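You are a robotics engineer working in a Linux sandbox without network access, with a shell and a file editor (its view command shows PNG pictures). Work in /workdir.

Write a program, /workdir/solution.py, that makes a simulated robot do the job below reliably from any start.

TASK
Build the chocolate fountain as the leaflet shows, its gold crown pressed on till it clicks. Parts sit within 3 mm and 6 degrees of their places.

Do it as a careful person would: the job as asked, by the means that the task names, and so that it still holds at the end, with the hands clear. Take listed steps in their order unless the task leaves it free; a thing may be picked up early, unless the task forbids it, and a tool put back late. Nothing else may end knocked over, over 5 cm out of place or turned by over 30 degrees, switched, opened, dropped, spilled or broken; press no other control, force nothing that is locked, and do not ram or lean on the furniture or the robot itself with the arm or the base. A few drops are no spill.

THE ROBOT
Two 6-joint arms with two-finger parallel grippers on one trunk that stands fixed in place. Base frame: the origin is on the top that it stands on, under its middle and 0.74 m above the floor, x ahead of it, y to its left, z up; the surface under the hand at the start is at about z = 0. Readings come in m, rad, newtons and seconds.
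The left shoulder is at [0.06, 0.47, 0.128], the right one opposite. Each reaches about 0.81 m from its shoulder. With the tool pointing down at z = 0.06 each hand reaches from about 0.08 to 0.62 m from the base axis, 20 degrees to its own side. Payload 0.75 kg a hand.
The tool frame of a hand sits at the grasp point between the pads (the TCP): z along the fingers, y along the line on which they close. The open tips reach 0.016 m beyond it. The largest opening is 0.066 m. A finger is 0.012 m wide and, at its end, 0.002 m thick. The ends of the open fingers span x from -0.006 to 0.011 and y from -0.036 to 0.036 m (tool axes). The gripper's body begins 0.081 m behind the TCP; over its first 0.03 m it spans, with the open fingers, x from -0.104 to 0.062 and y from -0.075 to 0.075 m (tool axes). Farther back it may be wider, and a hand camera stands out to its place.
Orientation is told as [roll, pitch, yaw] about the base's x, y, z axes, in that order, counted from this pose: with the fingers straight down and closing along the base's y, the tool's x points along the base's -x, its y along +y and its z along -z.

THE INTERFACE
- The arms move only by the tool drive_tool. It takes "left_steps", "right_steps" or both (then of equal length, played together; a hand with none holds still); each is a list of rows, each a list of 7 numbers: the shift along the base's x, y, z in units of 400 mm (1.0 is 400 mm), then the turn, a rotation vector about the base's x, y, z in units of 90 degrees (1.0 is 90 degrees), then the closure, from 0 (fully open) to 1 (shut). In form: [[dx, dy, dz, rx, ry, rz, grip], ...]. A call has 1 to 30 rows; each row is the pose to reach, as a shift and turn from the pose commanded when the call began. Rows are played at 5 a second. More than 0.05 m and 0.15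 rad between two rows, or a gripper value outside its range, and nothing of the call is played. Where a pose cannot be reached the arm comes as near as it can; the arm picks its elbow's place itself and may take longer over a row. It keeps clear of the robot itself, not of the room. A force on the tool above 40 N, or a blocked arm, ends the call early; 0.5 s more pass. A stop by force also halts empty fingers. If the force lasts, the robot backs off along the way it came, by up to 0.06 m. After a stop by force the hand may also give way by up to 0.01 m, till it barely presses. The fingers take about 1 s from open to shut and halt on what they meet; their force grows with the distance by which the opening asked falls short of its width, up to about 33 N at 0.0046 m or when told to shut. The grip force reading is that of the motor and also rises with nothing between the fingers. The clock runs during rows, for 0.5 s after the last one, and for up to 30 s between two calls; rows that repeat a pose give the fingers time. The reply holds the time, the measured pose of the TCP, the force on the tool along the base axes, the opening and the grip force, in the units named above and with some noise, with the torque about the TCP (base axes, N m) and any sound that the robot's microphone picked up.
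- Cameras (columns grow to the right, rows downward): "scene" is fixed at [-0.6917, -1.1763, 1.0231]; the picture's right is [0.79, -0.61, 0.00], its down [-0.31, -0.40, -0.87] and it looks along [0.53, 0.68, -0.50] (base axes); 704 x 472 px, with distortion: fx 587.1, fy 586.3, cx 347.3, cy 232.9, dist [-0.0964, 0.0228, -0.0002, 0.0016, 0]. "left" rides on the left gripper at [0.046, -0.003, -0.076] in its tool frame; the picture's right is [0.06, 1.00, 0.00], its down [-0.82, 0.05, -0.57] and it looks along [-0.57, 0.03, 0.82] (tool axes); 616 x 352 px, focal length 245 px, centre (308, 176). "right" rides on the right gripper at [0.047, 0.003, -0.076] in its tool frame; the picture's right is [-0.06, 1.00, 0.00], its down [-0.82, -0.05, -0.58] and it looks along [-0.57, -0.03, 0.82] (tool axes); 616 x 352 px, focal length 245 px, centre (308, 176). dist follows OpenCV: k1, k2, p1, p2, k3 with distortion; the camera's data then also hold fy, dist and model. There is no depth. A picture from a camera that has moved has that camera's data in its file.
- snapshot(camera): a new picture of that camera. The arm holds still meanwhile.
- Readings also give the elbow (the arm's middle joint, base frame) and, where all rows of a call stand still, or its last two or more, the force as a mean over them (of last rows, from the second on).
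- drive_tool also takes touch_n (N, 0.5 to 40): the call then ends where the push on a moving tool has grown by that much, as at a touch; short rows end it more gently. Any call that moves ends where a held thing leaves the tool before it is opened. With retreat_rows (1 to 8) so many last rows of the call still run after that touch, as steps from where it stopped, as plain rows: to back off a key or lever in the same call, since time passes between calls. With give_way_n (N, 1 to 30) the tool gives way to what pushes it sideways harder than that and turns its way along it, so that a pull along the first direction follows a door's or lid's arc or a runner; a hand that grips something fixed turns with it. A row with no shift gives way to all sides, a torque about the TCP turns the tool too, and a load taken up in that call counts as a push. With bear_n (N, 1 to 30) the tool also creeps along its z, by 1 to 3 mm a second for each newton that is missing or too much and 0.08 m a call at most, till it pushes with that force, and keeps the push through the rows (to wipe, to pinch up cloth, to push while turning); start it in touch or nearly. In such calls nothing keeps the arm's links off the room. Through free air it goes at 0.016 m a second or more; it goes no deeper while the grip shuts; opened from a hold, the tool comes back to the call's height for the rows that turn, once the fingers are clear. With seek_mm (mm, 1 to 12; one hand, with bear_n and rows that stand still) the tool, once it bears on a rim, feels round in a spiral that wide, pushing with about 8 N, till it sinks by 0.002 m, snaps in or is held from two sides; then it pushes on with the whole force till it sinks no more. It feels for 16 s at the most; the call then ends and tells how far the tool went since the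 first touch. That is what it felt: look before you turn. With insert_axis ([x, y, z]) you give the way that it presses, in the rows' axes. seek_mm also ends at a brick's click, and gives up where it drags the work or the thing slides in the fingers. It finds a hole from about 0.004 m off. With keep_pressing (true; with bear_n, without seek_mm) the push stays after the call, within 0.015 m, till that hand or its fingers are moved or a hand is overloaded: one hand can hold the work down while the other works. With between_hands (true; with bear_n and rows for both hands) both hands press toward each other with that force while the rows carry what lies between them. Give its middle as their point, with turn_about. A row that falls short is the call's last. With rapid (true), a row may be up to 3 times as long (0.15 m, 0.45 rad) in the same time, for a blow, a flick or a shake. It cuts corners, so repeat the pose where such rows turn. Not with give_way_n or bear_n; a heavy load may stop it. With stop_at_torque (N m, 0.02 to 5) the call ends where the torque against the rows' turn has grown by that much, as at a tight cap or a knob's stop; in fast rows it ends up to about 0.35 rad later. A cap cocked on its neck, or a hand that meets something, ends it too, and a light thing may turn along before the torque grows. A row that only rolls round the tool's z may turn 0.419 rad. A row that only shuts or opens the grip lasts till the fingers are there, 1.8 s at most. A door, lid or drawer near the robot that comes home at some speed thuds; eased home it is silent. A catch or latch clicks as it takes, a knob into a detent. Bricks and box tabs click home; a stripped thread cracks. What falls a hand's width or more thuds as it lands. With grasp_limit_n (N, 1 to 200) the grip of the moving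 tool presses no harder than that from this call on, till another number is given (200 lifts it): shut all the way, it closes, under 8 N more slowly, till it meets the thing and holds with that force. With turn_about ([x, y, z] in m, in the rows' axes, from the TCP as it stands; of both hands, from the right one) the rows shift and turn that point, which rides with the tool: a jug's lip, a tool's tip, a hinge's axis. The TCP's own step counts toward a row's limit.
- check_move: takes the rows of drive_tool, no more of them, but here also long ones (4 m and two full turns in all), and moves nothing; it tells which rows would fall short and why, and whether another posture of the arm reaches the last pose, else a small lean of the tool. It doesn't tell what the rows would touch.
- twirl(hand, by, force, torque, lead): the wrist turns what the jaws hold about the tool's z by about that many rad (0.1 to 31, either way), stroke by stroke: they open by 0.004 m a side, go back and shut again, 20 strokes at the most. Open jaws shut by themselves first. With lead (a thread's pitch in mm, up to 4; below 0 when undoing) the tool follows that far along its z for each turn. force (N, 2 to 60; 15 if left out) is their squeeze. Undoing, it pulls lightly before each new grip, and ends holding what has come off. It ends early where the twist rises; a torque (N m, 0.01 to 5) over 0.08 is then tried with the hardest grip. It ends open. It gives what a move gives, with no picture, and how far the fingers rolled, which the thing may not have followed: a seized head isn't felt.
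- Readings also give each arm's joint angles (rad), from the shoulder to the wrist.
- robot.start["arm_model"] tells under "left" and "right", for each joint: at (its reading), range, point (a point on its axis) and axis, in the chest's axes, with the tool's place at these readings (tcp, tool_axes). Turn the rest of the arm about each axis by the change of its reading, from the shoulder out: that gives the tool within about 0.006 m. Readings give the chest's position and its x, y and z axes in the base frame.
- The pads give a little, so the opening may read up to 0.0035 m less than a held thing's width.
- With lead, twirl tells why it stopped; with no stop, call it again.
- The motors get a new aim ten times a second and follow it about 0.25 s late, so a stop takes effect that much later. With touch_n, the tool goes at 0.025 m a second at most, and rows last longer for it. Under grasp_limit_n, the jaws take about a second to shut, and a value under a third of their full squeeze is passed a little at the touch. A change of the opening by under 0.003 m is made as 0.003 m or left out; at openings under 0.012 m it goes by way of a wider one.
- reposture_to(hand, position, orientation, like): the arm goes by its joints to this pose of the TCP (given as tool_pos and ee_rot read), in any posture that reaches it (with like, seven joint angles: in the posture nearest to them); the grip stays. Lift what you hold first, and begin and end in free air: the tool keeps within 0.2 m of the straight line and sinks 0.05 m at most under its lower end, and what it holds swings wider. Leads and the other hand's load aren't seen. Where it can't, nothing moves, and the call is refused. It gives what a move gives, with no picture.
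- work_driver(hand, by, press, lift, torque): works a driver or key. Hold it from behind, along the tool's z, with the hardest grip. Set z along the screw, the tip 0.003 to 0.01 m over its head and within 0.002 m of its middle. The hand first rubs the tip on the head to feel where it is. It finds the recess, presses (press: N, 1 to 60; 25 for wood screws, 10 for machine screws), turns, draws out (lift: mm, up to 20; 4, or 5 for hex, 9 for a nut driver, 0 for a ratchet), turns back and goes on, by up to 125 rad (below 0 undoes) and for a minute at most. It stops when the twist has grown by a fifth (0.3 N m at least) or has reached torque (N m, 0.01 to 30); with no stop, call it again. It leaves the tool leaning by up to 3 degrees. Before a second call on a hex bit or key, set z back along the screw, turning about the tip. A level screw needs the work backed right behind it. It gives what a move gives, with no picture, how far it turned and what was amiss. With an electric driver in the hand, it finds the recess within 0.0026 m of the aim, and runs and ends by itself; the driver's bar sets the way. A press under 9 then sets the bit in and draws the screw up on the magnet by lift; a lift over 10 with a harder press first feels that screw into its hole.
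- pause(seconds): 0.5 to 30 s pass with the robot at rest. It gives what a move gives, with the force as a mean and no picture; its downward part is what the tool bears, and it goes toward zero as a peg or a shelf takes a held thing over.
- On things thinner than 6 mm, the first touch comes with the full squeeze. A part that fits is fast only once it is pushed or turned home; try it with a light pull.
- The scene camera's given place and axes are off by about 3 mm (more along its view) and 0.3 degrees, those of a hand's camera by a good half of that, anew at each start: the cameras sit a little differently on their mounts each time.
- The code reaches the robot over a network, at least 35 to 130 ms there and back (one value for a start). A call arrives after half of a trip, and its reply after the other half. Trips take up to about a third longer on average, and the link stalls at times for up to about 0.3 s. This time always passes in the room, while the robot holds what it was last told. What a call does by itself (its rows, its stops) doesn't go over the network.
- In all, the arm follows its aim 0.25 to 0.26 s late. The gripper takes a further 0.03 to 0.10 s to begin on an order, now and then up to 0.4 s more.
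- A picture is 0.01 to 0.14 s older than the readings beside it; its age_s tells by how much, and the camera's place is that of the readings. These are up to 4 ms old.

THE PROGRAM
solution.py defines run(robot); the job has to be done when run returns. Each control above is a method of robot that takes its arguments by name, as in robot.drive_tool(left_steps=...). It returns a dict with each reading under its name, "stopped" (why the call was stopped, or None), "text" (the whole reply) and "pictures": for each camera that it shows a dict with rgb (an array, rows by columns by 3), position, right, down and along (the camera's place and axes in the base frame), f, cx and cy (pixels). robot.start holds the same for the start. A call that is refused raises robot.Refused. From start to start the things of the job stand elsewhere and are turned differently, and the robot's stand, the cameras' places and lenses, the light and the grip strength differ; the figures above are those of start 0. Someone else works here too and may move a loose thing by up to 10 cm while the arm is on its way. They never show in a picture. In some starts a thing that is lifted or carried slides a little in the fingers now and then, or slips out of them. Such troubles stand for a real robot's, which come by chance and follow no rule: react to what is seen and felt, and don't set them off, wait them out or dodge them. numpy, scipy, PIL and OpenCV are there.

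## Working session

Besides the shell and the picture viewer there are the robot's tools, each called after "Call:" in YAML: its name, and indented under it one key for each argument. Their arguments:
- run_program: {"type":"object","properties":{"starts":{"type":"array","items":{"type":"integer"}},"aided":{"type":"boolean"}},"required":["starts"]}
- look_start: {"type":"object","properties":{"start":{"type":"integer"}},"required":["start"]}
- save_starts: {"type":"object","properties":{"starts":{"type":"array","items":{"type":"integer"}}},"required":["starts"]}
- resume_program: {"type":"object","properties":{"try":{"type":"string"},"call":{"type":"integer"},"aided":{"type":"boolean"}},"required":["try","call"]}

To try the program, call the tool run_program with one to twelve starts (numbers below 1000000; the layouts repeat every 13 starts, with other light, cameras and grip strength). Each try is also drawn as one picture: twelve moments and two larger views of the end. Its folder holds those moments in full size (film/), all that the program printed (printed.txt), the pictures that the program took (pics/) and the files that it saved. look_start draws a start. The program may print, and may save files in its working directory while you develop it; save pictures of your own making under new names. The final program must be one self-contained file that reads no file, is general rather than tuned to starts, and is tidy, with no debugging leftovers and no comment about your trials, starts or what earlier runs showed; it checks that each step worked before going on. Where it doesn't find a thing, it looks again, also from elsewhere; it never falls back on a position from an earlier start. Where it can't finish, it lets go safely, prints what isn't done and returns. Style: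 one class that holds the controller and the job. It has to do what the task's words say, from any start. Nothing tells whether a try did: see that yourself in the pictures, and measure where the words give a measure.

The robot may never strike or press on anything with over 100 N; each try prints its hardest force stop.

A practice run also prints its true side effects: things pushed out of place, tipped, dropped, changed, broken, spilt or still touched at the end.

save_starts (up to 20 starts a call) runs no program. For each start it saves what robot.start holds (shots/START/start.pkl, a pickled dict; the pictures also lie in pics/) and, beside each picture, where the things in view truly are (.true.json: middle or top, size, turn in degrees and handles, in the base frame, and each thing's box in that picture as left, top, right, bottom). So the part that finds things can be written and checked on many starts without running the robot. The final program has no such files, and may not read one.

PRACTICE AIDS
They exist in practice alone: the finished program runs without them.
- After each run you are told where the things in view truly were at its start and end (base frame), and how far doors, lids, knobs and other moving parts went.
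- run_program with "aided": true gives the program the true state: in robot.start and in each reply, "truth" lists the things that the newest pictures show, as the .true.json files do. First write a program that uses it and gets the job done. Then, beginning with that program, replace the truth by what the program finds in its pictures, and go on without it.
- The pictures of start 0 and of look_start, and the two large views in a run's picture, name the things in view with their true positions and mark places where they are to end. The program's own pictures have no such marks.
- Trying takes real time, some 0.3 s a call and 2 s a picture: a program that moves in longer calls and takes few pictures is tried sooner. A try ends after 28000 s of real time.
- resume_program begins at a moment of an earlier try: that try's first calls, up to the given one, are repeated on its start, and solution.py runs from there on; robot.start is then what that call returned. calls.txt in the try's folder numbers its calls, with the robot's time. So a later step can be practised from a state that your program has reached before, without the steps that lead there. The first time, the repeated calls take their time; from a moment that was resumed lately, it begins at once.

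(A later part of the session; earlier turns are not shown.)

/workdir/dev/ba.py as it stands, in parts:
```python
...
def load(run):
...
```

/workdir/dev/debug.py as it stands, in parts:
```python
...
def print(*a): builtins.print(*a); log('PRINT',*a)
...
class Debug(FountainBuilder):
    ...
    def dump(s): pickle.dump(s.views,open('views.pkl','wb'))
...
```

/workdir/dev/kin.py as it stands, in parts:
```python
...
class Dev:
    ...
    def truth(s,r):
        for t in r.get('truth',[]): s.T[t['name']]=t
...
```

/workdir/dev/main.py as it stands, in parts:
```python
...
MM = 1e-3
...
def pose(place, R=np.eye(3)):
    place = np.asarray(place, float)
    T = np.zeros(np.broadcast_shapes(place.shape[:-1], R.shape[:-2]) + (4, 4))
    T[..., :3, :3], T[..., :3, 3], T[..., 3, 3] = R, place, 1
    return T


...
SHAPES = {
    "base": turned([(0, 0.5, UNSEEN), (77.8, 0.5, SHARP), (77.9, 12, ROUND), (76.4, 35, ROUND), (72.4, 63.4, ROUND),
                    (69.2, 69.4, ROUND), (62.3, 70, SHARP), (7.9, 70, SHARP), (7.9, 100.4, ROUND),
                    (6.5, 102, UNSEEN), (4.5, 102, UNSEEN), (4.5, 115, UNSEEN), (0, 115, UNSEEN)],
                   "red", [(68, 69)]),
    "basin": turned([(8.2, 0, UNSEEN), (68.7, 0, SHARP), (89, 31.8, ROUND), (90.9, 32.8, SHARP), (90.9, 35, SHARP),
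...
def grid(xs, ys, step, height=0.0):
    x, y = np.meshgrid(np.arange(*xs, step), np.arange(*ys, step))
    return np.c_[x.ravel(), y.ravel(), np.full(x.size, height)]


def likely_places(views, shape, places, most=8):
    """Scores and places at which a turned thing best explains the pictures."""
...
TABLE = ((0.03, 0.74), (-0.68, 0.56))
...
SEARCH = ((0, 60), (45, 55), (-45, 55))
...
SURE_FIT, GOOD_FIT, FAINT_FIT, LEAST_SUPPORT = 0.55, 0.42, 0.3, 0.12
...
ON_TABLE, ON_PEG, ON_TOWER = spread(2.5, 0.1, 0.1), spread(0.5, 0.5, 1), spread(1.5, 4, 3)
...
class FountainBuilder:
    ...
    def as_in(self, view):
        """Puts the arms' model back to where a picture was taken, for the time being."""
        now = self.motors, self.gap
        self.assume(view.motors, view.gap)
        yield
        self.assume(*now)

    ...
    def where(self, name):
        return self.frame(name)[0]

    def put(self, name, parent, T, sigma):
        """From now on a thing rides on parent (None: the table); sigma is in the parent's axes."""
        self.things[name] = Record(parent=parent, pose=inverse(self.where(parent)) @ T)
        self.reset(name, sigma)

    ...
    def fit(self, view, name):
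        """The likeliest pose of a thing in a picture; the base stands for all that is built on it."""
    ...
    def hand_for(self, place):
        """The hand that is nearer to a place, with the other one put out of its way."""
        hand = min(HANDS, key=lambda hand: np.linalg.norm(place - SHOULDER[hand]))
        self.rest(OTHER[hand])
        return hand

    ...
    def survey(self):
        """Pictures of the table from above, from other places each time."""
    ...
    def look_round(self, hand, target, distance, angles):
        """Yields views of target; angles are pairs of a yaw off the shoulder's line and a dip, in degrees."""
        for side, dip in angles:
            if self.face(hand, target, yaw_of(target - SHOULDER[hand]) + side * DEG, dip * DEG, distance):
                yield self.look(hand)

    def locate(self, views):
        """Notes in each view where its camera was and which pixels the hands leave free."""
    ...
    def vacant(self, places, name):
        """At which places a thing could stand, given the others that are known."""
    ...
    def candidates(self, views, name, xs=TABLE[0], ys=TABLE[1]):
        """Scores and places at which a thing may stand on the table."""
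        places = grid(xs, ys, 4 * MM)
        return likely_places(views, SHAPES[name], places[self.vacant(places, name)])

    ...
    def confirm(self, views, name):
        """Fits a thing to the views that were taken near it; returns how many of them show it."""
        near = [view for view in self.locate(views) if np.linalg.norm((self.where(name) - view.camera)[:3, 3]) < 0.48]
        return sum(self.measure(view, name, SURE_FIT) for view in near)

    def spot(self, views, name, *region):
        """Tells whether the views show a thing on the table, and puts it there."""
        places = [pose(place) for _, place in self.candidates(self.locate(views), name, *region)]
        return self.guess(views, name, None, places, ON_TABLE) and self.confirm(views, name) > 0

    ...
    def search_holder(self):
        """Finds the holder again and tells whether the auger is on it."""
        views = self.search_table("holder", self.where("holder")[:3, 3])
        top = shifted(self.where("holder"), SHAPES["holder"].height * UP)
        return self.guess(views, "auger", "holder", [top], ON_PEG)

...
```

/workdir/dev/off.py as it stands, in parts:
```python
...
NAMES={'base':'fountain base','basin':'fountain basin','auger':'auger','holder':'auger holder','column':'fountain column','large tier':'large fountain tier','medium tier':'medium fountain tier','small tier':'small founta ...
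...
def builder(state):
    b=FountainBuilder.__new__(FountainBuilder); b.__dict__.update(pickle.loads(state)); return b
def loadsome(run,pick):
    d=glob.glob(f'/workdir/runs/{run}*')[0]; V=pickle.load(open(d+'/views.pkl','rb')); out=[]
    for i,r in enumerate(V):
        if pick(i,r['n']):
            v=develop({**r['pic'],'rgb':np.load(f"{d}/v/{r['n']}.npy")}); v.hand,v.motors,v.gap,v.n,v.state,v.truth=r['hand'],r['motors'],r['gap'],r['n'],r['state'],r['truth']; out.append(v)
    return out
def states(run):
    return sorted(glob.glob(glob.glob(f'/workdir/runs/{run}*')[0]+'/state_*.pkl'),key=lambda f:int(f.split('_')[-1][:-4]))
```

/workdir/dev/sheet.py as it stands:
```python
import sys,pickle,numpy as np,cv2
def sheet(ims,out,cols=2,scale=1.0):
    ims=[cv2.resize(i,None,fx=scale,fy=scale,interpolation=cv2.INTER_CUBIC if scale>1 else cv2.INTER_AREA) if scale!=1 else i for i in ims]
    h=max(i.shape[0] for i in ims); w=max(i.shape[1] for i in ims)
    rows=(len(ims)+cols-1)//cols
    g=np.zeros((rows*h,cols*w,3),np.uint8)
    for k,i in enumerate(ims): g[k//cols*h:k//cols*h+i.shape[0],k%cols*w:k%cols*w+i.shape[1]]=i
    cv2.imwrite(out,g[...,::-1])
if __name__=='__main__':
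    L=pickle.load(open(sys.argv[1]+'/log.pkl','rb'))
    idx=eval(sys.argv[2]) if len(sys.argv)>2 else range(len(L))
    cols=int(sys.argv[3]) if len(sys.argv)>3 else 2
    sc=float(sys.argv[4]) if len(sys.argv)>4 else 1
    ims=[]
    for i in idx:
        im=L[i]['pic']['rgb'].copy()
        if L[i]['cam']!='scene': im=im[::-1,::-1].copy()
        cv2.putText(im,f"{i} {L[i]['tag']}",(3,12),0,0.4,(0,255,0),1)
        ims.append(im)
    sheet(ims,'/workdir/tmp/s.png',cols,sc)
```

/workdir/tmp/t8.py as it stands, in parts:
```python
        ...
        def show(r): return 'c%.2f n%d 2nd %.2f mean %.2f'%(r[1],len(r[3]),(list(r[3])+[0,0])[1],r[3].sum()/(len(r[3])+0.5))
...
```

```bash
cd /workdir && cat dev/src/i_place.py dev/src/j_job.py; cat dev/debug.py dev/off.py; cat tmp/t8.py; cat dev/ov.sh
```

```text
    # ------------------------------------------------------------ putting on

    def bring(self, hand, name):
        """Carries the held part upright over the tower; returns the balls that the arm sweeps from there on."""
        turns = np.arange(30, 360, 60 if name == "auger" else 7.5) * DEG + yaw_of(self.where("base")[:3, 0])
        for _ in range(3):
            hold = inverse(self.where(name)) @ self.where(hand)
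            way = self.way_down(name, pose(self.seat(name), about(2, turns)) @ hold)
            q, space, merit = self.rate(hand, way, near=self.tower, avoid=())
            best = (merit - 0.002 * np.nan_to_num(np.abs(q[:, 0] - self.joints(hand))[:, 3:].sum(1))).argmax()
            if space[best] < 0:
                break
            self.travel(hand, q[best, 0])
            self.check_hold(hand, name)
            if tilt_of(self.where(name)) < 6 * DEG:
                return np.concatenate(self.balls(hand, q[best]), 1).reshape(-1, 4)
        self.tries_left = 0
        raise RuntimeError(f"the {name} cannot be put on as it is held")

    def watch(self, eye, target, swept):
        """Puts a camera where it sees target crosswise to the other hand, and keeps out of that one's way."""
        own = yaw_of(target - SHOULDER[eye])
        crosswise = own + wrap(yaw_of(self.where(OTHER[eye])[:3, 1]) - own, np.pi)
        if not self.face(eye, target, crosswise, 22 * DEG, 0.16, 0.025, avoid=swept):
            raise RuntimeError(f"the {eye} hand finds no place to watch from")

    def observe(self, hand, name, onto):
        """Looks with both cameras at the tower and the part that is being put on."""
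        self.check_hold(hand, name)
        view = self.look(OTHER[hand])
        self.base_seen = self.measure(view, "base", FAINT_FIT)
        if not self.base_seen:
            raise RuntimeError("the base is not where it was")
        if onto != "base":
            self.measure(view, onto)
        self.measure(view, name)

    def misfit(self, name, onto, gate):
        """A part's height over its seat, the level way from its mouth to the gate, and the turn that rights it."""
        spec, T, below = PARTS[name], self.where(name), self.where(onto)
        mouth = T[:3, 3] + spec.mouth * T[:3, 2]
        centre = below[:3, 3] + below[:3, 2] * (spec.seat + gate + spec.mouth - below[2, 3])
        turn = np.cross(T[:3, 2], UP)
        if name == "auger":
            wanted = yaw_of(self.where("base")[:3, 0]) + AUGER_TURNS[self.tries_left - 1]
            turn[2] = wrap(wanted - yaw_of(T[:3, 0]), 60 * DEG)
        height = mouth[2] - spec.mouth - spec.seat
        return Record(height=height, mouth=mouth, aside=(centre - mouth) * [1, 1, 0], turn=turn)

    def line_up(self, hand, name, onto, gate):
        """Lowers the held part in ever smaller steps to just above a gate, upright and on its axis."""
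        seen_at = np.inf
        for _ in range(50):
            left = self.misfit(name, onto, gate).height - gate
            if not 0.65 * seen_at - 1 * MM < left < seen_at + 4 * MM:
                self.observe(hand, name, onto)
                seen_at = left
            misfit = self.misfit(name, onto, gate)
            left = misfit.height - gate
            astray = np.linalg.norm(misfit.aside) > 1.5 * MM + 0.3 * abs(left) or tilt_of(self.where(name)) > 4 * DEG
            if left < (-2.5 * MM if astray else 1.3 * MM):
                return
            turn = misfit.turn * (left > 10 * MM and np.linalg.norm(misfit.turn) > 0.7 * DEG)
            drop = min(0, left - 15 * MM) if astray else np.clip(0.3 * left, 1 * MM, 25 * MM)
            step = (misfit.aside * (0.9 if left > 10 * MM else 0.6) - drop * UP
                    + np.cross(turn, self.where(hand)[:3, 3] - misfit.mouth))
            self.shift(hand, step, turn, pace=6 * MM)
        raise RuntimeError(f"the {name} does not come into line with the {onto}")

    def enter(self, hand, name, onto, gate):
        """Pushes the mouth through a gate; feels for the hole if the part stands on the rim."""
        for push, gain in ((6 * MM, 0.3), (3 * MM, 1.5), (0, 0)):
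            if push:
                self.shift(hand, gain * self.misfit(name, onto, gate).aside - push * UP, pace=3 * MM)
            else:
                self.take(self.drive(hand, np.zeros((3, 6)), bear_n=5, seek_mm=3, insert_axis=[0, 0, -1]))
            self.observe(hand, name, onto)
            if self.misfit(name, onto, gate).height < gate - 2.5 * MM:
                return
        raise RuntimeError(f"the {name} does not go onto the {onto}")

    def settle(self, hand, name, onto, gate):
        """Lowers the part till it is on its seat or goes no farther."""
        for _ in range(8):
            height = self.misfit(name, onto, gate).height
            if height < 0.5 * MM:
                return
            self.shift(hand, -min(height + 1 * MM, 12 * MM) * UP, pace=4 * MM)
            self.observe(hand, name, onto)
            if self.misfit(name, onto, gate).height > height - 0.2 * min(height, 12 * MM):
                return

    def put_on(self, name):
        hand, spec = self.things[name].parent, PARTS[name]
        swept = self.bring(hand, name)
        self.clicked &= name != "crown"
        for onto, gate in spec.gates:
            self.watch(OTHER[hand], self.seat(name) + (gate + spec.mouth) * UP, swept)
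            self.line_up(hand, name, onto, gate)
            self.enter(hand, name, onto, gate)
        self.settle(hand, name, *spec.gates[-1])
        self.put(name, "base", self.where(name), spread(0.6, 1, 0.8, 5 * (name == "auger")))
        self.release(hand, name)
        seen = False
        for view in map(self.look, HANDS):
            self.measure(view, "base")
            seen |= self.follow(view, name, spread(1, 6, 2))
        if seen:
            self.accept(name)
        if name not in self.tower:
            raise RuntimeError(f"the {name} is not on its seat")

    def accept(self, name):
        """Counts a part to the tower if it is on its seat."""
        T = self.where(name)
        if (np.abs(T[:3, 3] - self.seat(name)) < SEATED).all() and tilt_of(T) < 5 * DEG:
            self.tower.append(name)

    def press(self, name):
        """Sets both fingertips into the crown's bowl and bears down till it clicks."""
        hand = self.hand_for(self.seat(name))
        self.open_to(hand, PRESS_GAP)
        yaw, tilts = yaw_of(self.seat(name) - SHOULDER[hand])[None], PARTS[name].tilts
        inside = np.concatenate([self.grasps(name, self.seat(name), yaw, tilt) for tilt in tilts])
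        q, space, merit = self.rate(hand, np.stack([shifted(inside, 0.05 * UP), inside], 1), near=self.tower)
        if space.max() < 0:
            raise RuntimeError(f"no hand can press the {name}")
        self.travel(hand, q[merit.argmax(), 0])
        above = self.where(hand)
        try:
            for height in (0.03, 0.018, 0.008, 0.002):
                if not self.follow(self.look(hand), name, spread(2, 0, 0)):
                    self.tower.remove(name)
                    raise RuntimeError(f"the {name} is not to be seen on the column")
                goal = self.grasps(name, self.where(name)[:3, 3], yaw, tilts[merit.argmax()])[0]
                self.steer(hand, shifted(goal, height * UP), pace=5 * MM)
            self.bear_down(hand)
        finally:
            self.open_to(hand, PRESS_GAP - 8 * MM)
            self.go(hand, above, 12 * MM, pace=6 * MM)
        self.follow(self.look(hand), name, spread(1, 2, 0))
        if not self.clicked:
            raise RuntimeError(f"the {name} has not clicked")

    def bear_down(self, hand):
        """Pushes ever harder and keeps the tool from straying, till a click is heard; then eases off."""
        start, led = self.where(hand), np.zeros(6)
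        while not self.clicked and self.reply[hand + "_ft_force"][2] < PRESS_LIMIT and led[2] > -0.12:
            now = self.where(hand)
            twist = twist_between(now, start, now[:3, 3])
            twist[2] = -PRESS_STEP
            self.shift(hand, twist[:3], twist[3:], pace=4 * MM)
            led += twist
        self.shift(hand, -led[:3], -led[3:], pace=6 * MM)

    # ------------------------------------------------------------ the job

    def withdraw(self, hand):
        """Opens an empty hand and draws it back from whatever it is close to."""
        self.reset((hand, "load"), ARM_ERRORS["load"])
        self.open_to(hand, OPENING)
        if self.clearance(hand, self.joints(hand)[None])[0] < 0.025:
            self.go(hand, backed(self.where(hand), 0.07), 12 * MM, pace=6 * MM)

    def get_clear(self):
        """Lifts a part that is still held off what it is on, and frees the empty hands."""
        self.take(self.robot.pause(seconds=0.5))
        for hand in HANDS:
            name = self.held(hand)
            if name and self.gap[hand] > EMPTY_GAP:
                self.lift_clear(hand, name)
                continue
            if name:
                self.put(name, None, pose(self.where(name)[:3, 3] * [1, 1, 0]), ON_TABLE)
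            self.withdraw(hand)

    def recover(self, name):
        """After a mishap, finds out where the part is now. A hold that has failed too often is given up."""
        self.get_clear()
        hand = self.things[name].parent
        if not self.base_seen:
            self.search_base(OTHER[hand] if hand in HANDS else self.hand_for(self.seat(name)))
        if hand in HANDS:
            self.tries_left = max(0, self.tries_left - 1)
            if not self.tries_left or not self.sees_hold(hand, name):
                self.set_down(hand, name)
        elif name not in self.tower:
            self.search(name)

    def add(self, name):
        """Does one step of the leaflet, and tries again where something goes wrong."""
        for attempt in range(ATTEMPTS):
            try:
                if attempt:
                    self.recover(name)
                if name not in self.tower:
                    if self.things[name].parent not in HANDS:
                        self.pick(name)
                    self.put_on(name)
                if name == "crown" and not self.clicked:
                    self.press(name)
                return
            except self.troubles as trouble:
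                print(f"Trouble with the {name}: {trouble}")
        raise RuntimeError(f"the {name} could not be put on")

    def finish(self):
        """Puts down what is still held and takes the hands away."""
        try:
            self.get_clear()
            for hand in filter(self.held, HANDS):
                self.set_down(hand, self.held(hand))
            for hand in HANDS:
                self.rest(hand)
        except self.troubles as trouble:
            print(f"The hands stay where they are: {trouble}")

    def build(self):
        """Does the whole job and tells what is left undone."""
        steps = list(PARTS)
        try:
            self.explore()
            while steps:
                self.add(steps[0])
                del steps[0]
        except self.troubles as trouble:
            print(f"Giving up: {trouble}")
        self.finish()
        print(f"Not done: {', '.join(steps)}" if steps else "The fountain is built and its crown has clicked.")


def run(robot):
    FountainBuilder(robot).build()
import pickle, time, os, sys, traceback
np.set_printoptions(precision=1, suppress=True, linewidth=200)
NAMES={'base':'fountain base','basin':'fountain basin','auger':'auger','holder':'auger holder','column':'fountain column','large tier':'large fountain tier','medium tier':'medium fountain tier','small tier':'small fountain tier','crown':'fountain crown','guide':'auger guide','leaflet':'fountain leaflet'}
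LOG=open('log.txt','w')
import builtins
def log(*a): builtins.print(*a,file=LOG,flush=True)
def print(*a): builtins.print(*a); log('PRINT',*a)
class Spy:
    busy=None
    def __init__(s,robot,n=0):
        s._r=robot; s.n=n; s.start=robot.start; s.Refused=robot.Refused; s.T={}; s.pic=None; s.note(robot.start)
    def note(s,r):
        for t in r.get('truth') or []:
            o=s.T.get(t['name'])
            if o and t['name'] in NAMES.values() and NAMES.get(s.busy)!=t['name'] and (np.linalg.norm(np.subtract(o['centre'],t['centre']))>0.004 or abs(o['tilt']-t['tilt'])>3): log('   MOVED',s.n,t['name'],o['centre'],t['centre'],t['tilt'])
            s.T[t['name']]=t
    def __getattr__(s,k):
        f=getattr(s._r,k)
        def g(**kw):
            try: r=f(**kw)
            except s.Refused as e: log('   ! REFUSED',k,e,kw if k!='drive_tool' else ''); raise
            s.n+=1; s.note(r)
            if k=='snapshot': s.pic=r['pictures'][kw['camera']]
            else:
                extra=[l for l in r['text'].split('\n') if l and not l.startswith(('left_','right_','chest','time_s')) and 'joints allow' not in l]
                if extra or r.get('stopped'): log('   !',s.n,k,r.get('stopped'),extra)
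            return r
        return g
class Debug(FountainBuilder):
    verbose=True; views=None
    def look(s,hand):
        v=super().look(hand); v.n=s.robot.n; v.pic=s.robot.pic
        if s.views is None: s.views=[]
        s.views.append(dict(n=v.n,hand=hand,motors=v.motors,gap=v.gap,pic={k:x for k,x in v.pic.items() if k!='rgb'},state=s.state(),truth=dict(s.robot.T)))
        os.makedirs('v',exist_ok=True); np.save(f'v/{v.n}.npy',v.pic['rgb'])
        return v
    def guess(s,views,name,parent,poses,sigma):
        s.verbose=False
        try: r=super().guess(views,name,parent,poses,sigma)
        finally: s.verbose=True
        T=s.where(name); log(f'    guess {name} on {parent} {len(views)} views {len(poses)} poses -> {r} {T[:3,3]*1e3} yaw {yaw_of(T[:3,0])/DEG:.0f}'); return r
    def fit(s,view,name):
        f=super().fit(view,name)
        if s.verbose: log(f'    fit {view.n} {view.hand} {name}+0', 'none' if not hasattr(f,'twist') else f'n0 sc {f.score:.2f} sur {f.surprise:.1f} {f.twist[:3]*1e3} {f.twist[3:]/DEG}')
        return f
    def plan(s,name):
        p=super().plan(name); log(f'PLAN {name} {p.hand} tilt {p.tilt/DEG:.0f} yaw {p.yaw/DEG:.0f} direct {p.direct} q {p.q[2]/DEG}'); return p
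    def drive(s,hand,twists,**o):
        s.last=(hand,s.where(hand),twists[-1],o); return super().drive(hand,twists,**o)
    last=None
    def take(s,reply):
        r=super().take(reply)
        if s.last:
            hand,a,t,o=s.last; s.last=None
            b=s.where(hand); tw=twist_between(a,b,a[:3,3]); name=s.held(hand)
            log(f'  drive {s.robot.n} {hand} cmd {t[:3]*1e3} {t[3:]/DEG} got {tw[:3]*1e3} {tw[3:]/DEG} gap {s.gap[hand]*1e3:.1f} F {np.array(s.reply[hand+"_ft_force"])} {"SEEK" if o else ""}',s.mis(name) if name else '')
        return r
    onto=None
    def misfit(s,name,*a):
        s.onto=a; return super().misfit(name,*a)
    def mis(s,name):
        m=FountainBuilder.misfit(s,name,*(s.onto or PARTS[name].gates[0]))
        return '' if np.linalg.norm(m.aside)>0.03 else f'| h {m.height*1e3:.1f} aside {m.aside[0]*1e3:.2f} {m.aside[1]*1e3:.2f} turn {m.turn[:2]/DEG}'+(f' yaw {yaw_of(s.where(name)[:3,0])/DEG:.1f}' if name=='auger' else '')
    def observe(s,hand,name,*a,**k):
        r=super().observe(hand,name,*a,**k); log('  OBS',s.robot.n,s.mis(name)); return r
    def state(s): return pickle.dumps({k:v for k,v in s.__dict__.items() if k not in('robot','views','reply','troubles','survey_turns','last')})
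    def put(s,name,parent,*a):
        if parent in HANDS: s.robot.busy=name
        return super().put(name,parent,*a)
    def recover(s,name):
        log('RECOVER',s.robot.n,name); s.robot.busy=name if s.things[name].parent in HANDS else None; return super().recover(name)
    def add(s,name):
        super().add(name); s.robot.busy=None; s.mark('added '+name)
    def explore(s):
        super().explore(); s.mark('explored')
    def pick(s,name):
        super().pick(name); s.mark('picked '+name)
    def mark(s,tag):
        log(f'MARK {tag} call {s.robot.n} t={s.reply["time_s"]}'); open(f'state_{s.robot.n}.pkl','wb').write(s.state())
    @classmethod
    def resume(c,robot,path):
        s=c.__new__(c); s.robot=Spy(robot,int(path.split('_')[-1][:-4])); s.__dict__.update(pickle.load(open(path,'rb'))); s.reply=robot.start; s.troubles=(RuntimeError,robot.Refused); s.survey_turns=itertools.cycle(SURVEY_TURNS); [s.__dict__.setdefault(k,v) for k,v in dict(clicked=False,base_seen=True,tries_left=3,origin=None).items()]; return s
    def dump(s): pickle.dump(s.views,open('views.pkl','wb'))
    def compare(s):
        for n in s.things:
            t=s.robot.T.get(NAMES[n]); T=s.where(n)
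            if t: c=T[:3,3]+T[:3,2]*t['size'][2]/2; log('  ',n,T[:3,3]*1e3,'err',(c-t['centre'])*1e3,'tilt %.1f/%s'%(tilt_of(T)/DEG,t['tilt']),'yaw %.0f/%s'%(np.arctan2(T[1,0],T[0,0])/DEG,t['yaw']))
        t=s.robot.T.get('fountain leaflet')
        if s.leaflet is not None and t: log('   leaflet',s.leaflet[:2,3]*1e3,np.arctan2(s.leaflet[1,0],s.leaflet[0,0])/DEG,t['centre'],t['yaw'])
import sys,pickle,time; sys.path.insert(0,'/workdir/dev')
from main import *
from sheet import sheet
np.set_printoptions(precision=2,suppress=True,linewidth=200)
NAMES={'base':'fountain base','basin':'fountain basin','auger':'auger','holder':'auger holder','column':'fountain column','large tier':'large fountain tier','medium tier':'medium fountain tier','small tier':'small fountain tier','crown':'fountain crown','guide':'auger guide','leaflet':'fountain leaflet'}
def overlay(b,view,names,sc=2,half=None):
    now=b.motors,b.gap; b.motors,b.gap=view.motors,view.gap
    P,_=b.edges_in_view(view,names); b.motors,b.gap=now
    im=cv2.resize(view.image.clip(0,255).astype(np.uint8),None,fx=sc,fy=sc,interpolation=cv2.INTER_CUBIC); U=(project(view,P)+0.5)*sc-0.5
    for a in U[::2]: cv2.circle(im,tuple(int(x) for x in np.round(a*8)),5,(0,255,0),-1,cv2.LINE_AA,3)
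    if half and len(U):
        m=((U.min(0)+U.max(0))/2).astype(int); k=half*sc; im=cv2.copyMakeBorder(im,k,k,k,k,0)[m[1]:m[1]+2*k,m[0]:m[0]+2*k]
    return np.ascontiguousarray(im[::-1,::-1])
def oldlog(run):
    L=pickle.load(open(f'/workdir/runs/{run}/log.pkl','rb')); T={}
    for l in L[::-1]:
        for t in l.get('truth') or []: T[t['name']]=t
    s=int(run.split('start')[1])%13; st=pickle.load(open(f'/workdir/shots/{s}/start.pkl','rb'))
    b=FountainBuilder(Record(start=st,Refused=ValueError))
    def view(l):
        b.take(l['last']); v=develop(l['pic']); v.hand,v.motors,v.gap=l['cam'],b.motors,b.gap; return v
    return L,T,b,view
import glob
def loadrun(run):
    d=glob.glob(f'/workdir/runs/{run}*')[0]; V=pickle.load(open(d+'/views.pkl','rb')); out=[]
    for r in V:
        v=develop({**r['pic'],'rgb':np.load(f"{d}/v/{r['n']}.npy")}); v.hand,v.motors,v.gap,v.n,v.state,v.truth=r['hand'],r['motors'],r['gap'],r['n'],r['state'],r['truth']; out.append(v)
    return out
def builder(state):
    b=FountainBuilder.__new__(FountainBuilder); b.__dict__.update(pickle.loads(state)); return b
def loadsome(run,pick):
    d=glob.glob(f'/workdir/runs/{run}*')[0]; V=pickle.load(open(d+'/views.pkl','rb')); out=[]
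    for i,r in enumerate(V):
        if pick(i,r['n']):
            v=develop({**r['pic'],'rgb':np.load(f"{d}/v/{r['n']}.npy")}); v.hand,v.motors,v.gap,v.n,v.state,v.truth=r['hand'],r['motors'],r['gap'],r['n'],r['state'],r['truth']; out.append(v)
    return out
def states(run):
    return sorted(glob.glob(glob.glob(f'/workdir/runs/{run}*')[0]+'/state_*.pkl'),key=lambda f:int(f.split('_')[-1][:-4]))
import sys; sys.path.insert(0,'dev')
from off import *
def scores(b,views,name,place):
    b.put(name,None,pose(place),ON_TABLE); out=[]
    for v in views:
        with b.as_in(v):
            if np.linalg.norm(place-b.where(v.hand)[:3,3])<0.45:
                f=b.fit(v,name)
                if hasattr(f,'twist'): out.append(f.score)
    return np.sort(out)[::-1]
for run in sys.argv[2:]:
    V=loadsome(run,lambda i,n:i<16); st=open(states(run)[0],'rb').read()
    for name in sys.argv[1].split(','):
        b=builder(st); true=b.where(name)[:3,3]; b.locate(V)
        C=b.candidates(V,name); rows=[]
        for s,p in C:
            sc=scores(b,V,name,p); rows.append((np.linalg.norm(p-true)<0.008,s,p,sc))
        def show(r): return 'c%.2f n%d 2nd %.2f mean %.2f'%(r[1],len(r[3]),(list(r[3])+[0,0])[1],r[3].sum()/(len(r[3])+0.5))
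        T=[r for r in rows if r[0]]; F=sorted([r for r in rows if np.linalg.norm(r[2]-true)>0.02],key=lambda r:-r[3].sum()/(len(r[3])+0.5))
        print(run[-3:],name[:6],'TRUE',show(T[0]) if T else None,'| FALSE',show(F[0]),F[0][2][:2].round(2),'maxc %.2f'%max(r[1] for r in F),flush=True)
#!/bin/bash
# compact overview of runs: dev/ov.sh 030
for d in runs/$1_start*; do echo "== $d  $(grep -c check_move $d/log.txt) refusals"; grep -E "PRINT|MOVED|REFUSED|Traceback|^   !" $d/log.txt | grep -vE "every row|check_move|PRINT cpu|heard: snap|is built" | awk '/MOVED/{k=$3 $4; if(k==last) next; last=k} {print}' | cut -c1-170; done
```

```bash
cd /workdir && ls runs | tail -50; df -h . | tail -1; cat dev/build.py; cat tmp/rf.py; cat tmp/rd.py
```

```text
018_start0
019_start0
020_start0
021_start0
022_start0
023_start0
024_start0
025_start0
026_start0
027_start0
028_start105
028_start106
028_start107
028_start108
028_start109
028_start110
029_start105
029_start106
029_start107
029_start108
029_start109
029_start110
030_start111
030_start112
030_start113
030_start114
030_start115
030_start116
031_start117
031_start118
031_start119
031_start120
031_start121
031_start122
031_start123
031_start124
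031_start125
031_start126
031_start127
031_start128
032_start201
032_start202
032_start203
032_start204
032_start205
032_start206
033_start130
033_start132
033_start135
033_start137
/dev/vda        252G   11G   71G  13% /
import glob,sys
src=''.join(open(f).read() for f in sorted(glob.glob('/workdir/dev/src/[a-y]_*.py')))
open('/workdir/dev/main.py','w').write(src)
if len(sys.argv)>1:
    extra='' if sys.argv[1]=='final' else '\n\n'+open('/workdir/dev/debug.py').read()+'\n\n'+open(sys.argv[1]).read()
    open('/workdir/solution.py','w').write(src+extra)
def run(robot):
    b=Debug(Spy(robot)); t=time.process_time()
    try: b.build()
    except Exception: traceback.print_exc(); log(traceback.format_exc())
    sys.stdout=LOG; b.compare(); print('cpu',time.process_time()-t); b.dump()
def run(robot):
    b=Debug(Spy(robot)); t=time.process_time()
    try:
        b.explore()
        for name in ('guide','column','auger'):
            for lean in (0,35):
                b.pick(name); hand=b.things[name].parent
                if lean: b.shift(hand,np.zeros(3),-lean*DEG*b.where(hand)[:3,1])
                T=b.where(name); b.put(name,None,pose(T[:3,3]*[1,1,0]),ON_TABLE)
                b.release(hand,name); b.floor=0.18
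                vs=list(b.look_round(hand,T[:3,3]*[1,1,0],0.3,SEARCH)); b.floor=0
                tr=b.robot.T[NAMES[name]]; print('DROP',name,lean,'from',(T[:3,3]*1e3).round(),'->',tr['centre'],tr['tilt'],tr['yaw'],[v.n for v in vs])
                if tr['tilt']>10 or not b.spot(vs,name,*(T[:2,3,None]+[-0.15,0.15])): break
            if name=='auger' and not lean and tr['tilt']<10: break
        b.floor=0.18; vs=b.survey(); print('SURVEY',vs[0].n,vs[-1].n); b.mark('end')
    except Exception: traceback.print_exc(); log(traceback.format_exc())
    b.dump()
```

```bash
cd /workdir && cat > tmp/t9.py <<'EOF'
import sys; sys.path.insert(0,'dev')
from off import *
def scores(b,views,name,place):
    b.put(name,None,pose(place),ON_TABLE); out=[]
    for v in views:
        with b.as_in(v):
            if np.linalg.norm(place-b.where(v.hand)[:3,3])<0.45:
                f=b.fit(v,name)
                if hasattr(f,'twist'): out.append(f.score)
    return np.sort(out)[::-1]
out={}
for run in sys.argv[2:]:
    try: V=loadsome(run,lambda i,n:i<16); st=open(states(run)[0],'rb').read()
    except Exception as e: print(run,'skip'); continue
    b=builder(st); truth={n:b.where(n)[:3,3] for n in b.things}
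    for n in list(b.things):
        if n!='base': del b.things[n]
    b.locate(V); t0=time.time()
    for name in sorted([n for n in SHAPES if n not in('base','auger')],key=lambda n:-SHAPES[n].radius):
        rows=[(np.linalg.norm(p-truth[name]),s,p,scores(b,V,name,p)) for s,p in b.candidates(V,name)]
        out[run,name]=rows
        b.put(name,None,pose(truth[name]),ON_TABLE)
    print(run,time.time()-t0,flush=True)
    pickle.dump(out,open(sys.argv[1],'wb'))
EOF
python3 dev/build.py
(OMP_NUM_THREADS=1 timeout 570 python3 tmp/t9.py tmp/sc1.pkl $(ls runs | grep -E "^03[0]_|032_") > tmp/o1.txt 2>&1 &) ; OMP_NUM_THREADS=1 timeout 570 python3 tmp/t9.py tmp/sc2.pkl $(ls runs | grep -E "^031_|033_") ; cat tmp/o1.txt
```

```text
031_start117 20.34748411178589
031_start118 skip
031_start119 21.137524366378784
031_start120 20.636500120162964
031_start121 21.006511211395264
031_start122 22.764625787734985
031_start123 22.83356285095215
031_start124 skip
031_start125 21.783735513687134
031_start126 22.510769367218018
031_start127 skip
031_start128 skip
033_start130 24.615811824798584
033_start132 22.95640730857849
033_start135 22.225473165512085
033_start137 21.400459051132202
030_start111 22.104541540145874
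030_start112 21.596418142318726
030_start113 20.435624361038208
030_start114 21.382472038269043
030_start115 22.17333221435547
030_start116 22.57283306121826
032_start201 skip
032_start202 skip
032_start203 skip
032_start204 skip
032_start205 skip
032_start206 skip
```

```bash
cd /workdir && cat > tmp/t10.py <<'EOF'
import sys; sys.path.insert(0,'dev')
from off import *
D={}
for f in ('tmp/sc1.pkl','tmp/sc2.pkl'): D.update(pickle.load(open(f,'rb')))
forms={'n+.5':lambda s,c:s.sum()/(len(s)+.5),'max2':lambda s,c:s.sum()/max(len(s),2),'top3':lambda s,c:s[:3].sum()/3,'n+.5+c':lambda s,c:s.sum()/(len(s)+.5)+c/2}
for name in [n for n in SHAPES if n not in('base','auger')]:
    for fn,f in forms.items():
        T=[];F=[];rank=[]
        for (run,n),rows in D.items():
            if n!=name: continue
            t=[f(r[3],r[1]) for r in rows if r[0]<0.008]; fl=[f(r[3],r[1]) for r in rows if r[0]>0.02]
            T.append(max(t) if t else 0); F.append(max(fl)); rank.append([i for i,r in enumerate(sorted(rows,key=lambda r:-r[1])) if r[0]<0.008][:1])
        T,F=np.array(T),np.array(F)
        print(f'{name:12s} {fn:7s} true min {np.sort(T)[:3]} false max {np.sort(F)[-3:]} least margin {np.sort(T-F)[:2]}', max(rank) if fn=='n+.5' else '')
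for (run,n),rows in D.items():
    if n in('crown','guide'):
        t=[r for r in rows if r[0]<0.008][0]
        if t[3].sum()/(len(t[3])+.5)<0.62: print(run,n,t[2][:2],t[3])
EOF
python3 tmp/t10.py
```

```text
basin        n+.5    true min [0.65 0.67 0.68] false max [0.49 0.53 0.56] least margin [0.18 0.27] [0]
basin        max2    true min [0.7  0.73 0.75] false max [0.53 0.57 0.6 ] least margin [0.19 0.28] 
basin        top3    true min [0.78 0.79 0.8 ] false max [0.73 0.74 0.77] least margin [0.17 0.17] 
basin        n+.5+c  true min [0.95 0.99 1.  ] false max [0.62 0.62 0.69] least margin [0.36 0.44] 
holder       n+.5    true min [0.69 0.69 0.7 ] false max [0.39 0.39 0.39] least margin [0.31 0.33] [1]
holder       max2    true min [0.76 0.76 0.77] false max [0.43 0.43 0.49] least margin [0.32 0.34] 
holder       top3    true min [0.79 0.82 0.82] false max [0.46 0.47 0.48] least margin [0.35 0.38] 
holder       n+.5+c  true min [0.84 0.87 0.92] false max [0.56 0.57 0.58] least margin [0.29 0.41] 
column       n+.5    true min [0.   0.57 0.59] false max [0.41 0.41 0.43] least margin [-0.14  0.22] [0]
column       max2    true min [0.   0.65 0.66] false max [0.47 0.51 0.54] least margin [-0.17  0.17] 
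column       top3    true min [0.   0.66 0.69] false max [0.5  0.51 0.52] least margin [-0.17  0.2 ] 
column       n+.5+c  true min [0.   0.77 0.8 ] false max [0.47 0.48 0.49] least margin [-0.2   0.37] 
large tier   n+.5    true min [0.72 0.72 0.73] false max [0.29 0.29 0.32] least margin [0.45 0.47] [0]
large tier   max2    true min [0.79 0.79 0.79] false max [0.31 0.32 0.37] least margin [0.5 0.5] 
large tier   top3    true min [0.83 0.84 0.87] false max [0.37 0.38 0.39] least margin [0.48 0.53] 
large tier   n+.5+c  true min [1.04 1.04 1.04] false max [0.44 0.44 0.46] least margin [0.58 0.64] 
medium tier  n+.5    true min [0.54 0.6  0.62] false max [0.32 0.32 0.34] least margin [0.22 0.3 ] [0]
medium tier  max2    true min [0.63 0.68 0.68] false max [0.36 0.36 0.37] least margin [0.26 0.38] 
medium tier  top3    true min [0.63 0.7  0.7 ] false max [0.39 0.4  0.44] least margin [0.26 0.33] 
medium tier  n+.5+c  true min [0.77 0.84 0.87] false max [0.48 0.49 0.52] least margin [0.28 0.37] 
small tier   n+.5    true min [0.6  0.61 0.64] false max [0.35 0.37 0.37] least margin [0.31 0.31] [0]
small tier   max2    true min [0.68 0.7  0.71] false max [0.4  0.41 0.43] least margin [0.33 0.37] 
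small tier   top3    true min [0.7  0.71 0.71] false max [0.43 0.44 0.47] least margin [0.32 0.33] 
small tier   n+.5+c  true min [0.86 0.87 0.88] false max [0.53 0.55 0.56] least margin [0.34 0.35] 
crown        n+.5    true min [0.44 0.45 0.47] false max [0.38 0.42 0.46] least margin [-0.01  0.05] [0]
crown        max2    true min [0.51 0.56 0.56] false max [0.44 0.48 0.52] least margin [0.04 0.11] 
crown        top3    true min [0.37 0.39 0.51] false max [0.44 0.5  0.53] least margin [-0.16 -0.1 ] 
crown        n+.5+c  true min [0.69 0.7  0.71] false max [0.47 0.47 0.51] least margin [0.19 0.24] 
guide        n+.5    true min [0.59 0.6  0.6 ] false max [0.45 0.47 0.47] least margin [0.11 0.19] [1]
guide        max2    true min [0.68 0.68 0.71] false max [0.52 0.53 0.55] least margin [0.13 0.22] 
guide        top3    true min [0.68 0.69 0.71] false max [0.52 0.55 0.55] least margin [0.13 0.22] 
guide        n+.5+c  true min [0.77 0.8  0.83] false max [0.6  0.61 0.63] least margin [0.22 0.25] 
030_start112 crown [ 0.54 -0.27] [0.77 0.76 0.68 0.67 0.52]
030_start113 crown [ 0.52 -0.01] [0.66 0.53]
030_start114 crown [ 0.54 -0.38] [0.6  0.6  0.59 0.46]
030_start115 crown [ 0.53 -0.11] [0.52 0.52 0.49]
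030_start116 guide [ 0.17 -0.38] [0.71 0.71 0.69]
031_start117 guide [ 0.48 -0.29] [0.7  0.7  0.66 0.66]
031_start120 crown [ 0.48 -0.4 ] [0.77 0.72 0.66 0.65 0.52]
031_start125 crown [ 0.54 -0.28] [0.76 0.74 0.65 0.65 0.58]
031_start126 crown [ 0.51 -0.01] [0.62 0.5 ]
033_start132 crown [ 0.16 -0.14] [0.73 0.66 0.64]
033_start132 guide [ 0.63 -0.17] [0.7  0.69 0.66]
033_start135 crown [ 0.45 -0.21] [0.79 0.77 0.69 0.5 ]
```

```bash
cd /workdir && cat > tmp/t11.py <<'EOF'
import sys; sys.path.insert(0,'dev')
from off import *
D={}
for f in ('tmp/sc1.pkl','tmp/sc2.pkl'): D.update(pickle.load(open(f,'rb')))
for (run,n),rows in D.items():
    if not any(r[0]<0.008 for r in rows):
        print(run,n); [print('  ',round(r[0],3),round(r[1],2),r[2],r[3]) for r in rows]
        b=builder(open(states(run)[0],'rb').read()); print({k:b.where(k)[:2,3] for k in b.things})
EOF
python3 tmp/t11.py; ls runs/032_start201; cat runs/032_start201/printed.txt
```

```text
030_start114 column
   0.014 0.46 [0.38 0.39 0.  ] [0.75 0.69 0.67 0.6  0.59 0.54]
   0.302 0.11 [0.52 0.11 0.  ] [0.22 0.16 0.13]
   1.033 0.09 [ 0.14 -0.63  0.  ] [0.19]
   0.188 0.13 [0.55 0.45 0.  ] [0.19 0.07 0.05 0.04]
   0.012 0.18 [0.37 0.39 0.  ] [0.71 0.65 0.65 0.56 0.54]
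   1.018 0.1 [ 0.14 -0.61  0.  ] [0.2]
   0.344 0.14 [0.72 0.44 0.  ] []
   0.462 0.09 [ 0.16 -0.03  0.  ] [0.15 0.14 0.06 0.05 0.01]
{'base': array([0.37, 0.  ]), 'medium tier': array([ 0.21, -0.32]), 'small tier': array([ 0.39, -0.22]), 'basin': array([0.35, 0.21]), 'large tier': array([ 0.17, -0.12]), 'holder': array([0.25, 0.41]), 'guide': array([ 0.32, -0.5 ]), 'crown': array([ 0.54, -0.38]), 'column': array([0.38, 0.38]), 'auger': array([0.25, 0.41])}
calls.txt
film
film.png
pics
printed.txt
solution.py
Trouble with the guide: the guide is not where it was
Trouble with the guide: the guide is not where it was
Trouble with the guide: the guide is not where it was
The fountain is built and its crown has clicked.
```

```bash
cd /workdir && cat > tmp/e1.py <<'EOF'
import sys; sys.path.insert(0,'dev'); from ed import sub
sub('e_', '''SURE_FIT, GOOD_FIT, FAINT_FIT, LEAST_SUPPORT = 0.55, 0.42, 0.3, 0.12
''', '''SURE_FIT, GOOD_FIT, FAINT_FIT = 0.55, 0.42, 0.3
SURE_FIND, LEAFLET_SUPPORT = 0.66, 0.06
''')
sub('e_', '''    def guess(self, views, name, parent, poses, sigma):
        """Puts a thing at that one of the poses on which two views agree best; tells whether it is sure."""
        def agreement(T):
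            self.put(name, parent, T, sigma)
            scores = []
            for view in views:
                with self.as_in(view):
                    if np.linalg.norm(T[:3, 3] - self.where(view.hand)[:3, 3]) < 0.45:
                        scores.append(self.fit(view, name).score)
            return min(sorted(scores + [0])[-min(2, len(views)):])

        if SHAPES[name].helix:
''', '''    def scores(self, views, name):
        """How well a thing fits each of the near views in which it should show."""
        scores = []
        for view in views:
            with self.as_in(view):
                if np.linalg.norm((self.where(name) - self.where(view.hand))[:3, 3]) < 0.45:
                    scores.append(self.fit(view, name).score)
        return [score for score in scores if score]

    def guess(self, views, name, parent, poses, sigma):
        """Puts a thing at that one of the poses on which two views agree best; tells whether it is sure."""
        def agreement(T):
            self.put(name, parent, T, sigma)
            return min(sorted(self.scores(views, name) + [0])[-min(2, len(views)):])

        if SHAPES[name].helix:
''')
sub('g_', '''    def candidates(self, views, name, xs=TABLE[0], ys=TABLE[1]):
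        """Scores and places at which a thing may stand on the table."""
        places = grid(xs, ys, 4 * MM)
        return likely_places(views, SHAPES[name], places[self.vacant(places, name)])

''', '')
sub('g_', '(LEAST_SUPPORT / 2, None)', '(LEAFLET_SUPPORT, None)')
sub('g_', '''        loose = [name for name in SHAPES if name not in ("base", "auger")]
        found = [(score, name, place) for name in loose for score, place in self.candidates(views, name)]
        for score, name, place in sorted(found, key=lambda candidate: -candidate[0]):
            if score > LEAST_SUPPORT and name not in self.things and self.vacant(place, name):
                self.put(name, None, pose(place), ON_TABLE)
        for name in loose:
            if name not in self.things:
                self.search_table(name)
            elif not self.confirm(views, name):
                self.search_table(name, self.where(name)[:3, 3])
''', '''        for name in sorted(SHAPES.keys() - {"base", "auger"}, key=lambda name: -SHAPES[name].radius):
            if not self.spot(views, name):
                self.search_table(name)
''')
sub('g_', '''    def spot(self, views, name, *region):
        """Tells whether the views show a thing on the table, and puts it there."""
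        places = [pose(place) for _, place in self.candidates(self.locate(views), name, *region)]
        return self.guess(views, name, None, places, ON_TABLE) and self.confirm(views, name) > 0

    def search_table(self, name, last=None):
        """Looks for a thing on the table: first round its last place, then all over. Returns the views."""
        views = []
        if last is not None:
            views = list(self.look_round(self.hand_for(last), last, 0.3, SEARCH))
            if len(views) > 1 and self.spot(views, name, *(last[:2, None] + [-0.15, 0.15])):
                return views
        views += self.survey()
        if not self.spot(views, name):
            raise RuntimeError(f"the {name} is not to be found")
        return views
''', '''    def spot(self, views, name, region=TABLE):
        """Puts a thing at the place on the table that the views bear out best; tells whether it is sure."""
        def merit(candidate):
            support, place = candidate
            self.put(name, None, pose(place), ON_TABLE)
            scores = self.scores(views, name)
            return support / 2 + sum(scores) / (len(scores) + 0.5)

        places = grid(*region, 4 * MM)
        candidates = likely_places(self.locate(views), SHAPES[name], places[self.vacant(places, name)])
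        return merit(max(candidates, key=merit)) >= SURE_FIND and self.confirm(views, name) > 0

    def search_table(self, name):
        """Looks for a thing on the table, by turns round its likeliest place and all over. Returns the views."""
        for _ in range(2):
            place = self.where(name)[:3, 3] * [1, 1, 0]
            views = list(self.look_round(self.hand_for(place), place, 0.3, SEARCH))
            if len(views) > 1 and self.spot(views, name, place[:2, None] + [-0.15, 0.15]):
                return views
            views += self.survey()
            if self.spot(views, name):
                return views
        raise RuntimeError(f"the {name} is not to be found")
''')
sub('g_', 'self.search_table("holder", self.where("holder")[:3, 3])', 'self.search_table("holder")')
sub('g_', '''            if name != "auger" or not self.search_holder():
                self.search_table(name, last)
''', '''            if name != "auger" or not self.search_holder():
                self.put(name, None, pose(last), ON_TABLE)
                self.search_table(name)
''')
EOF
python3 tmp/e1.py && python3 dev/build.py && python3 dev/lint.py; python3 - <<'EOF'
import sys; sys.path.insert(0,'/workdir/dev')
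from off import *
V=pickle.load(open('/workdir/runs/030_start114/views.pkl','rb'))
for v in V[:30]:
    t=v['truth'].get('fountain column'); print(v['n'],t and t['centre'],end='; ')
EOF
```

```text
undefined set()
unused top {'run'}
unknown attr set() unused {'__init__', 'build'}
long [] lines 1630
4 [0.388, 0.39, 0.078]; 6 [0.388, 0.39, 0.078]; 9 [0.388, 0.39, 0.078]; 11 [0.388, 0.39, 0.078]; 13 [0.388, 0.39, 0.078]; 15 [0.388, 0.39, 0.078]; 17 [0.388, 0.39, 0.078]; 19 [0.388, 0.39, 0.078]; 24 [0.388, 0.39, 0.078]; 26 [0.388, 0.39, 0.078]; 30 [0.388, 0.39, 0.078]; 32 [0.388, 0.39, 0.078]; 35 [0.388, 0.39, 0.078]; 37 [0.388, 0.39, 0.078]; 39 [0.388, 0.39, 0.078]; 41 [0.388, 0.39, 0.078]; 44 [0.388, 0.39, 0.078]; 46 [0.388, 0.39, 0.078]; 49 [0.388, 0.39, 0.078]; 51 [0.388, 0.39, 0.078]; 55 [0.388, 0.39, 0.078]; 57 [0.388, 0.39, 0.078]; 60 [0.388, 0.39, 0.078]; 62 [0.388, 0.39, 0.078]; 69 [0.388, 0.39, 0.078]; 71 [0.388, 0.39, 0.078]; 73 [0.388, 0.39, 0.078]; 75 [0.388, 0.39, 0.078]; 77 [0.388, 0.39, 0.078]; 82 [0.388, 0.39, 0.078]; 
```

```bash
cd /workdir && cat > tmp/t12.py <<'EOF'
import sys; sys.path.insert(0,'dev')
from off import *
for run in sys.argv[1:]:
    try: V=loadsome(run,lambda i,n:i<16); st=open(states(run)[0],'rb').read()
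    except Exception as e: continue
    b=builder(st); T=V[-1].truth; old={n:b.where(n)[:2,3] for n in b.things}
    for n in list(b.things):
        if n!='base': del b.things[n]
    t0=time.time(); out=[]
    for name in sorted(SHAPES.keys()-{'base','auger'},key=lambda n:-SHAPES[n].radius):
        ok=b.spot(V,name); t=T.get(NAMES[name])
        out.append('%s%s %.0f(%.0f)'%('' if ok else 'FAIL ',name[:3],np.linalg.norm(b.where(name)[:2,3]-t['centre'][:2])*1e3 if t else -1,np.linalg.norm(old[name]-t['centre'][:2])*1e3 if t else -1))
    print(run,'%.0fs'%(time.time()-t0),' '.join(out),flush=True)
EOF
(OMP_NUM_THREADS=1 timeout 570 python3 tmp/t12.py $(ls runs | grep -E "^030_|033_") > tmp/o1.txt 2>&1 &) ; OMP_NUM_THREADS=1 timeout 570 python3 tmp/t12.py $(ls runs | grep -E "^031_") ; sleep 60; cat tmp/o1.txt
```

```text
031_start117 33s bas 3(3) lar 4(3) med 4(4) sma 4(4) hol 3(3) cro 3(4) col 4(3) gui 5(5)
031_start119 29s bas 2(2) lar 5(5) med 5(5) sma 5(5) hol 1(1) cro 5(5) col 1(2) FAIL gui 6(5)
031_start120 28s bas 5(4) lar 3(3) med 2(2) sma 4(5) hol 5(5) cro 5(5) col 2(2) gui 5(5)
031_start121 29s bas 11(11) lar 9(9) med 9(9) sma 10(9) hol 10(10) cro 10(10) col 10(10) gui 9(9)
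031_start122 28s bas 3(3) lar 2(2) med 2(2) sma 4(4) hol 2(2) cro 4(4) col 3(3) gui 5(5)
031_start123 28s bas 5(5) lar 5(5) med 8(7) sma 7(7) hol 5(5) cro 8(8) col 8(8) gui 7(7)
031_start125 27s bas 7(7) lar 8(8) med 8(8) sma 9(9) hol 6(6) cro 9(8) col 8(8) gui 8(8)
031_start126 27s bas 11(11) lar 10(11) med 6(6) sma 13(13) hol 10(10) cro 15(15) col 8(9) gui 9(9)
030_start111 34s bas 3(3) lar 0(1) med 2(2) sma 3(3) hol 4(4) cro 2(2) col 4(4) gui 4(4)
030_start112 30s bas 7(7) lar 9(9) med 11(11) sma 12(12) hol 7(7) cro 12(12) col 8(9) gui 9(9)
030_start113 29s bas 8(7) lar 8(8) med 6(6) sma 9(9) hol 7(7) FAIL cro 10(11) col 6(6) gui 6(6)
030_start114 28s bas 8(8) lar 9(10) med 8(8) sma 8(8) hol 7(7) cro 8(7) col 5(13) gui 7(6)
030_start115 27s bas 2(3) lar 5(5) med 5(5) sma 4(4) hol 3(3) FAIL cro 5(4) col 4(3) gui 6(5)
030_start116 27s bas 8(8) lar 4(4) med 4(4) sma 5(5) hol 6(6) cro 2(2) col 7(7) gui 2(2)
033_start130 27s bas 4(4) lar 2(2) med 1(1) sma 1(1) hol 4(4) cro 3(3) col 3(3) gui 1(1)
033_start132 26s bas 7(7) lar 5(5) med 8(8) sma 9(8) hol 5(5) cro 9(9) col 3(2) FAIL gui 13(12)
033_start135 27s bas 4(4) lar 3(3) med 2(2) sma 5(5) hol 3(3) cro 5(4) col 4(4) gui 6(6)
033_start137 27s bas 3(3) lar 2(3) med 2(2) sma 2(2) hol 4(4) cro 2(2) col 2(2) gui 1(1)
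```

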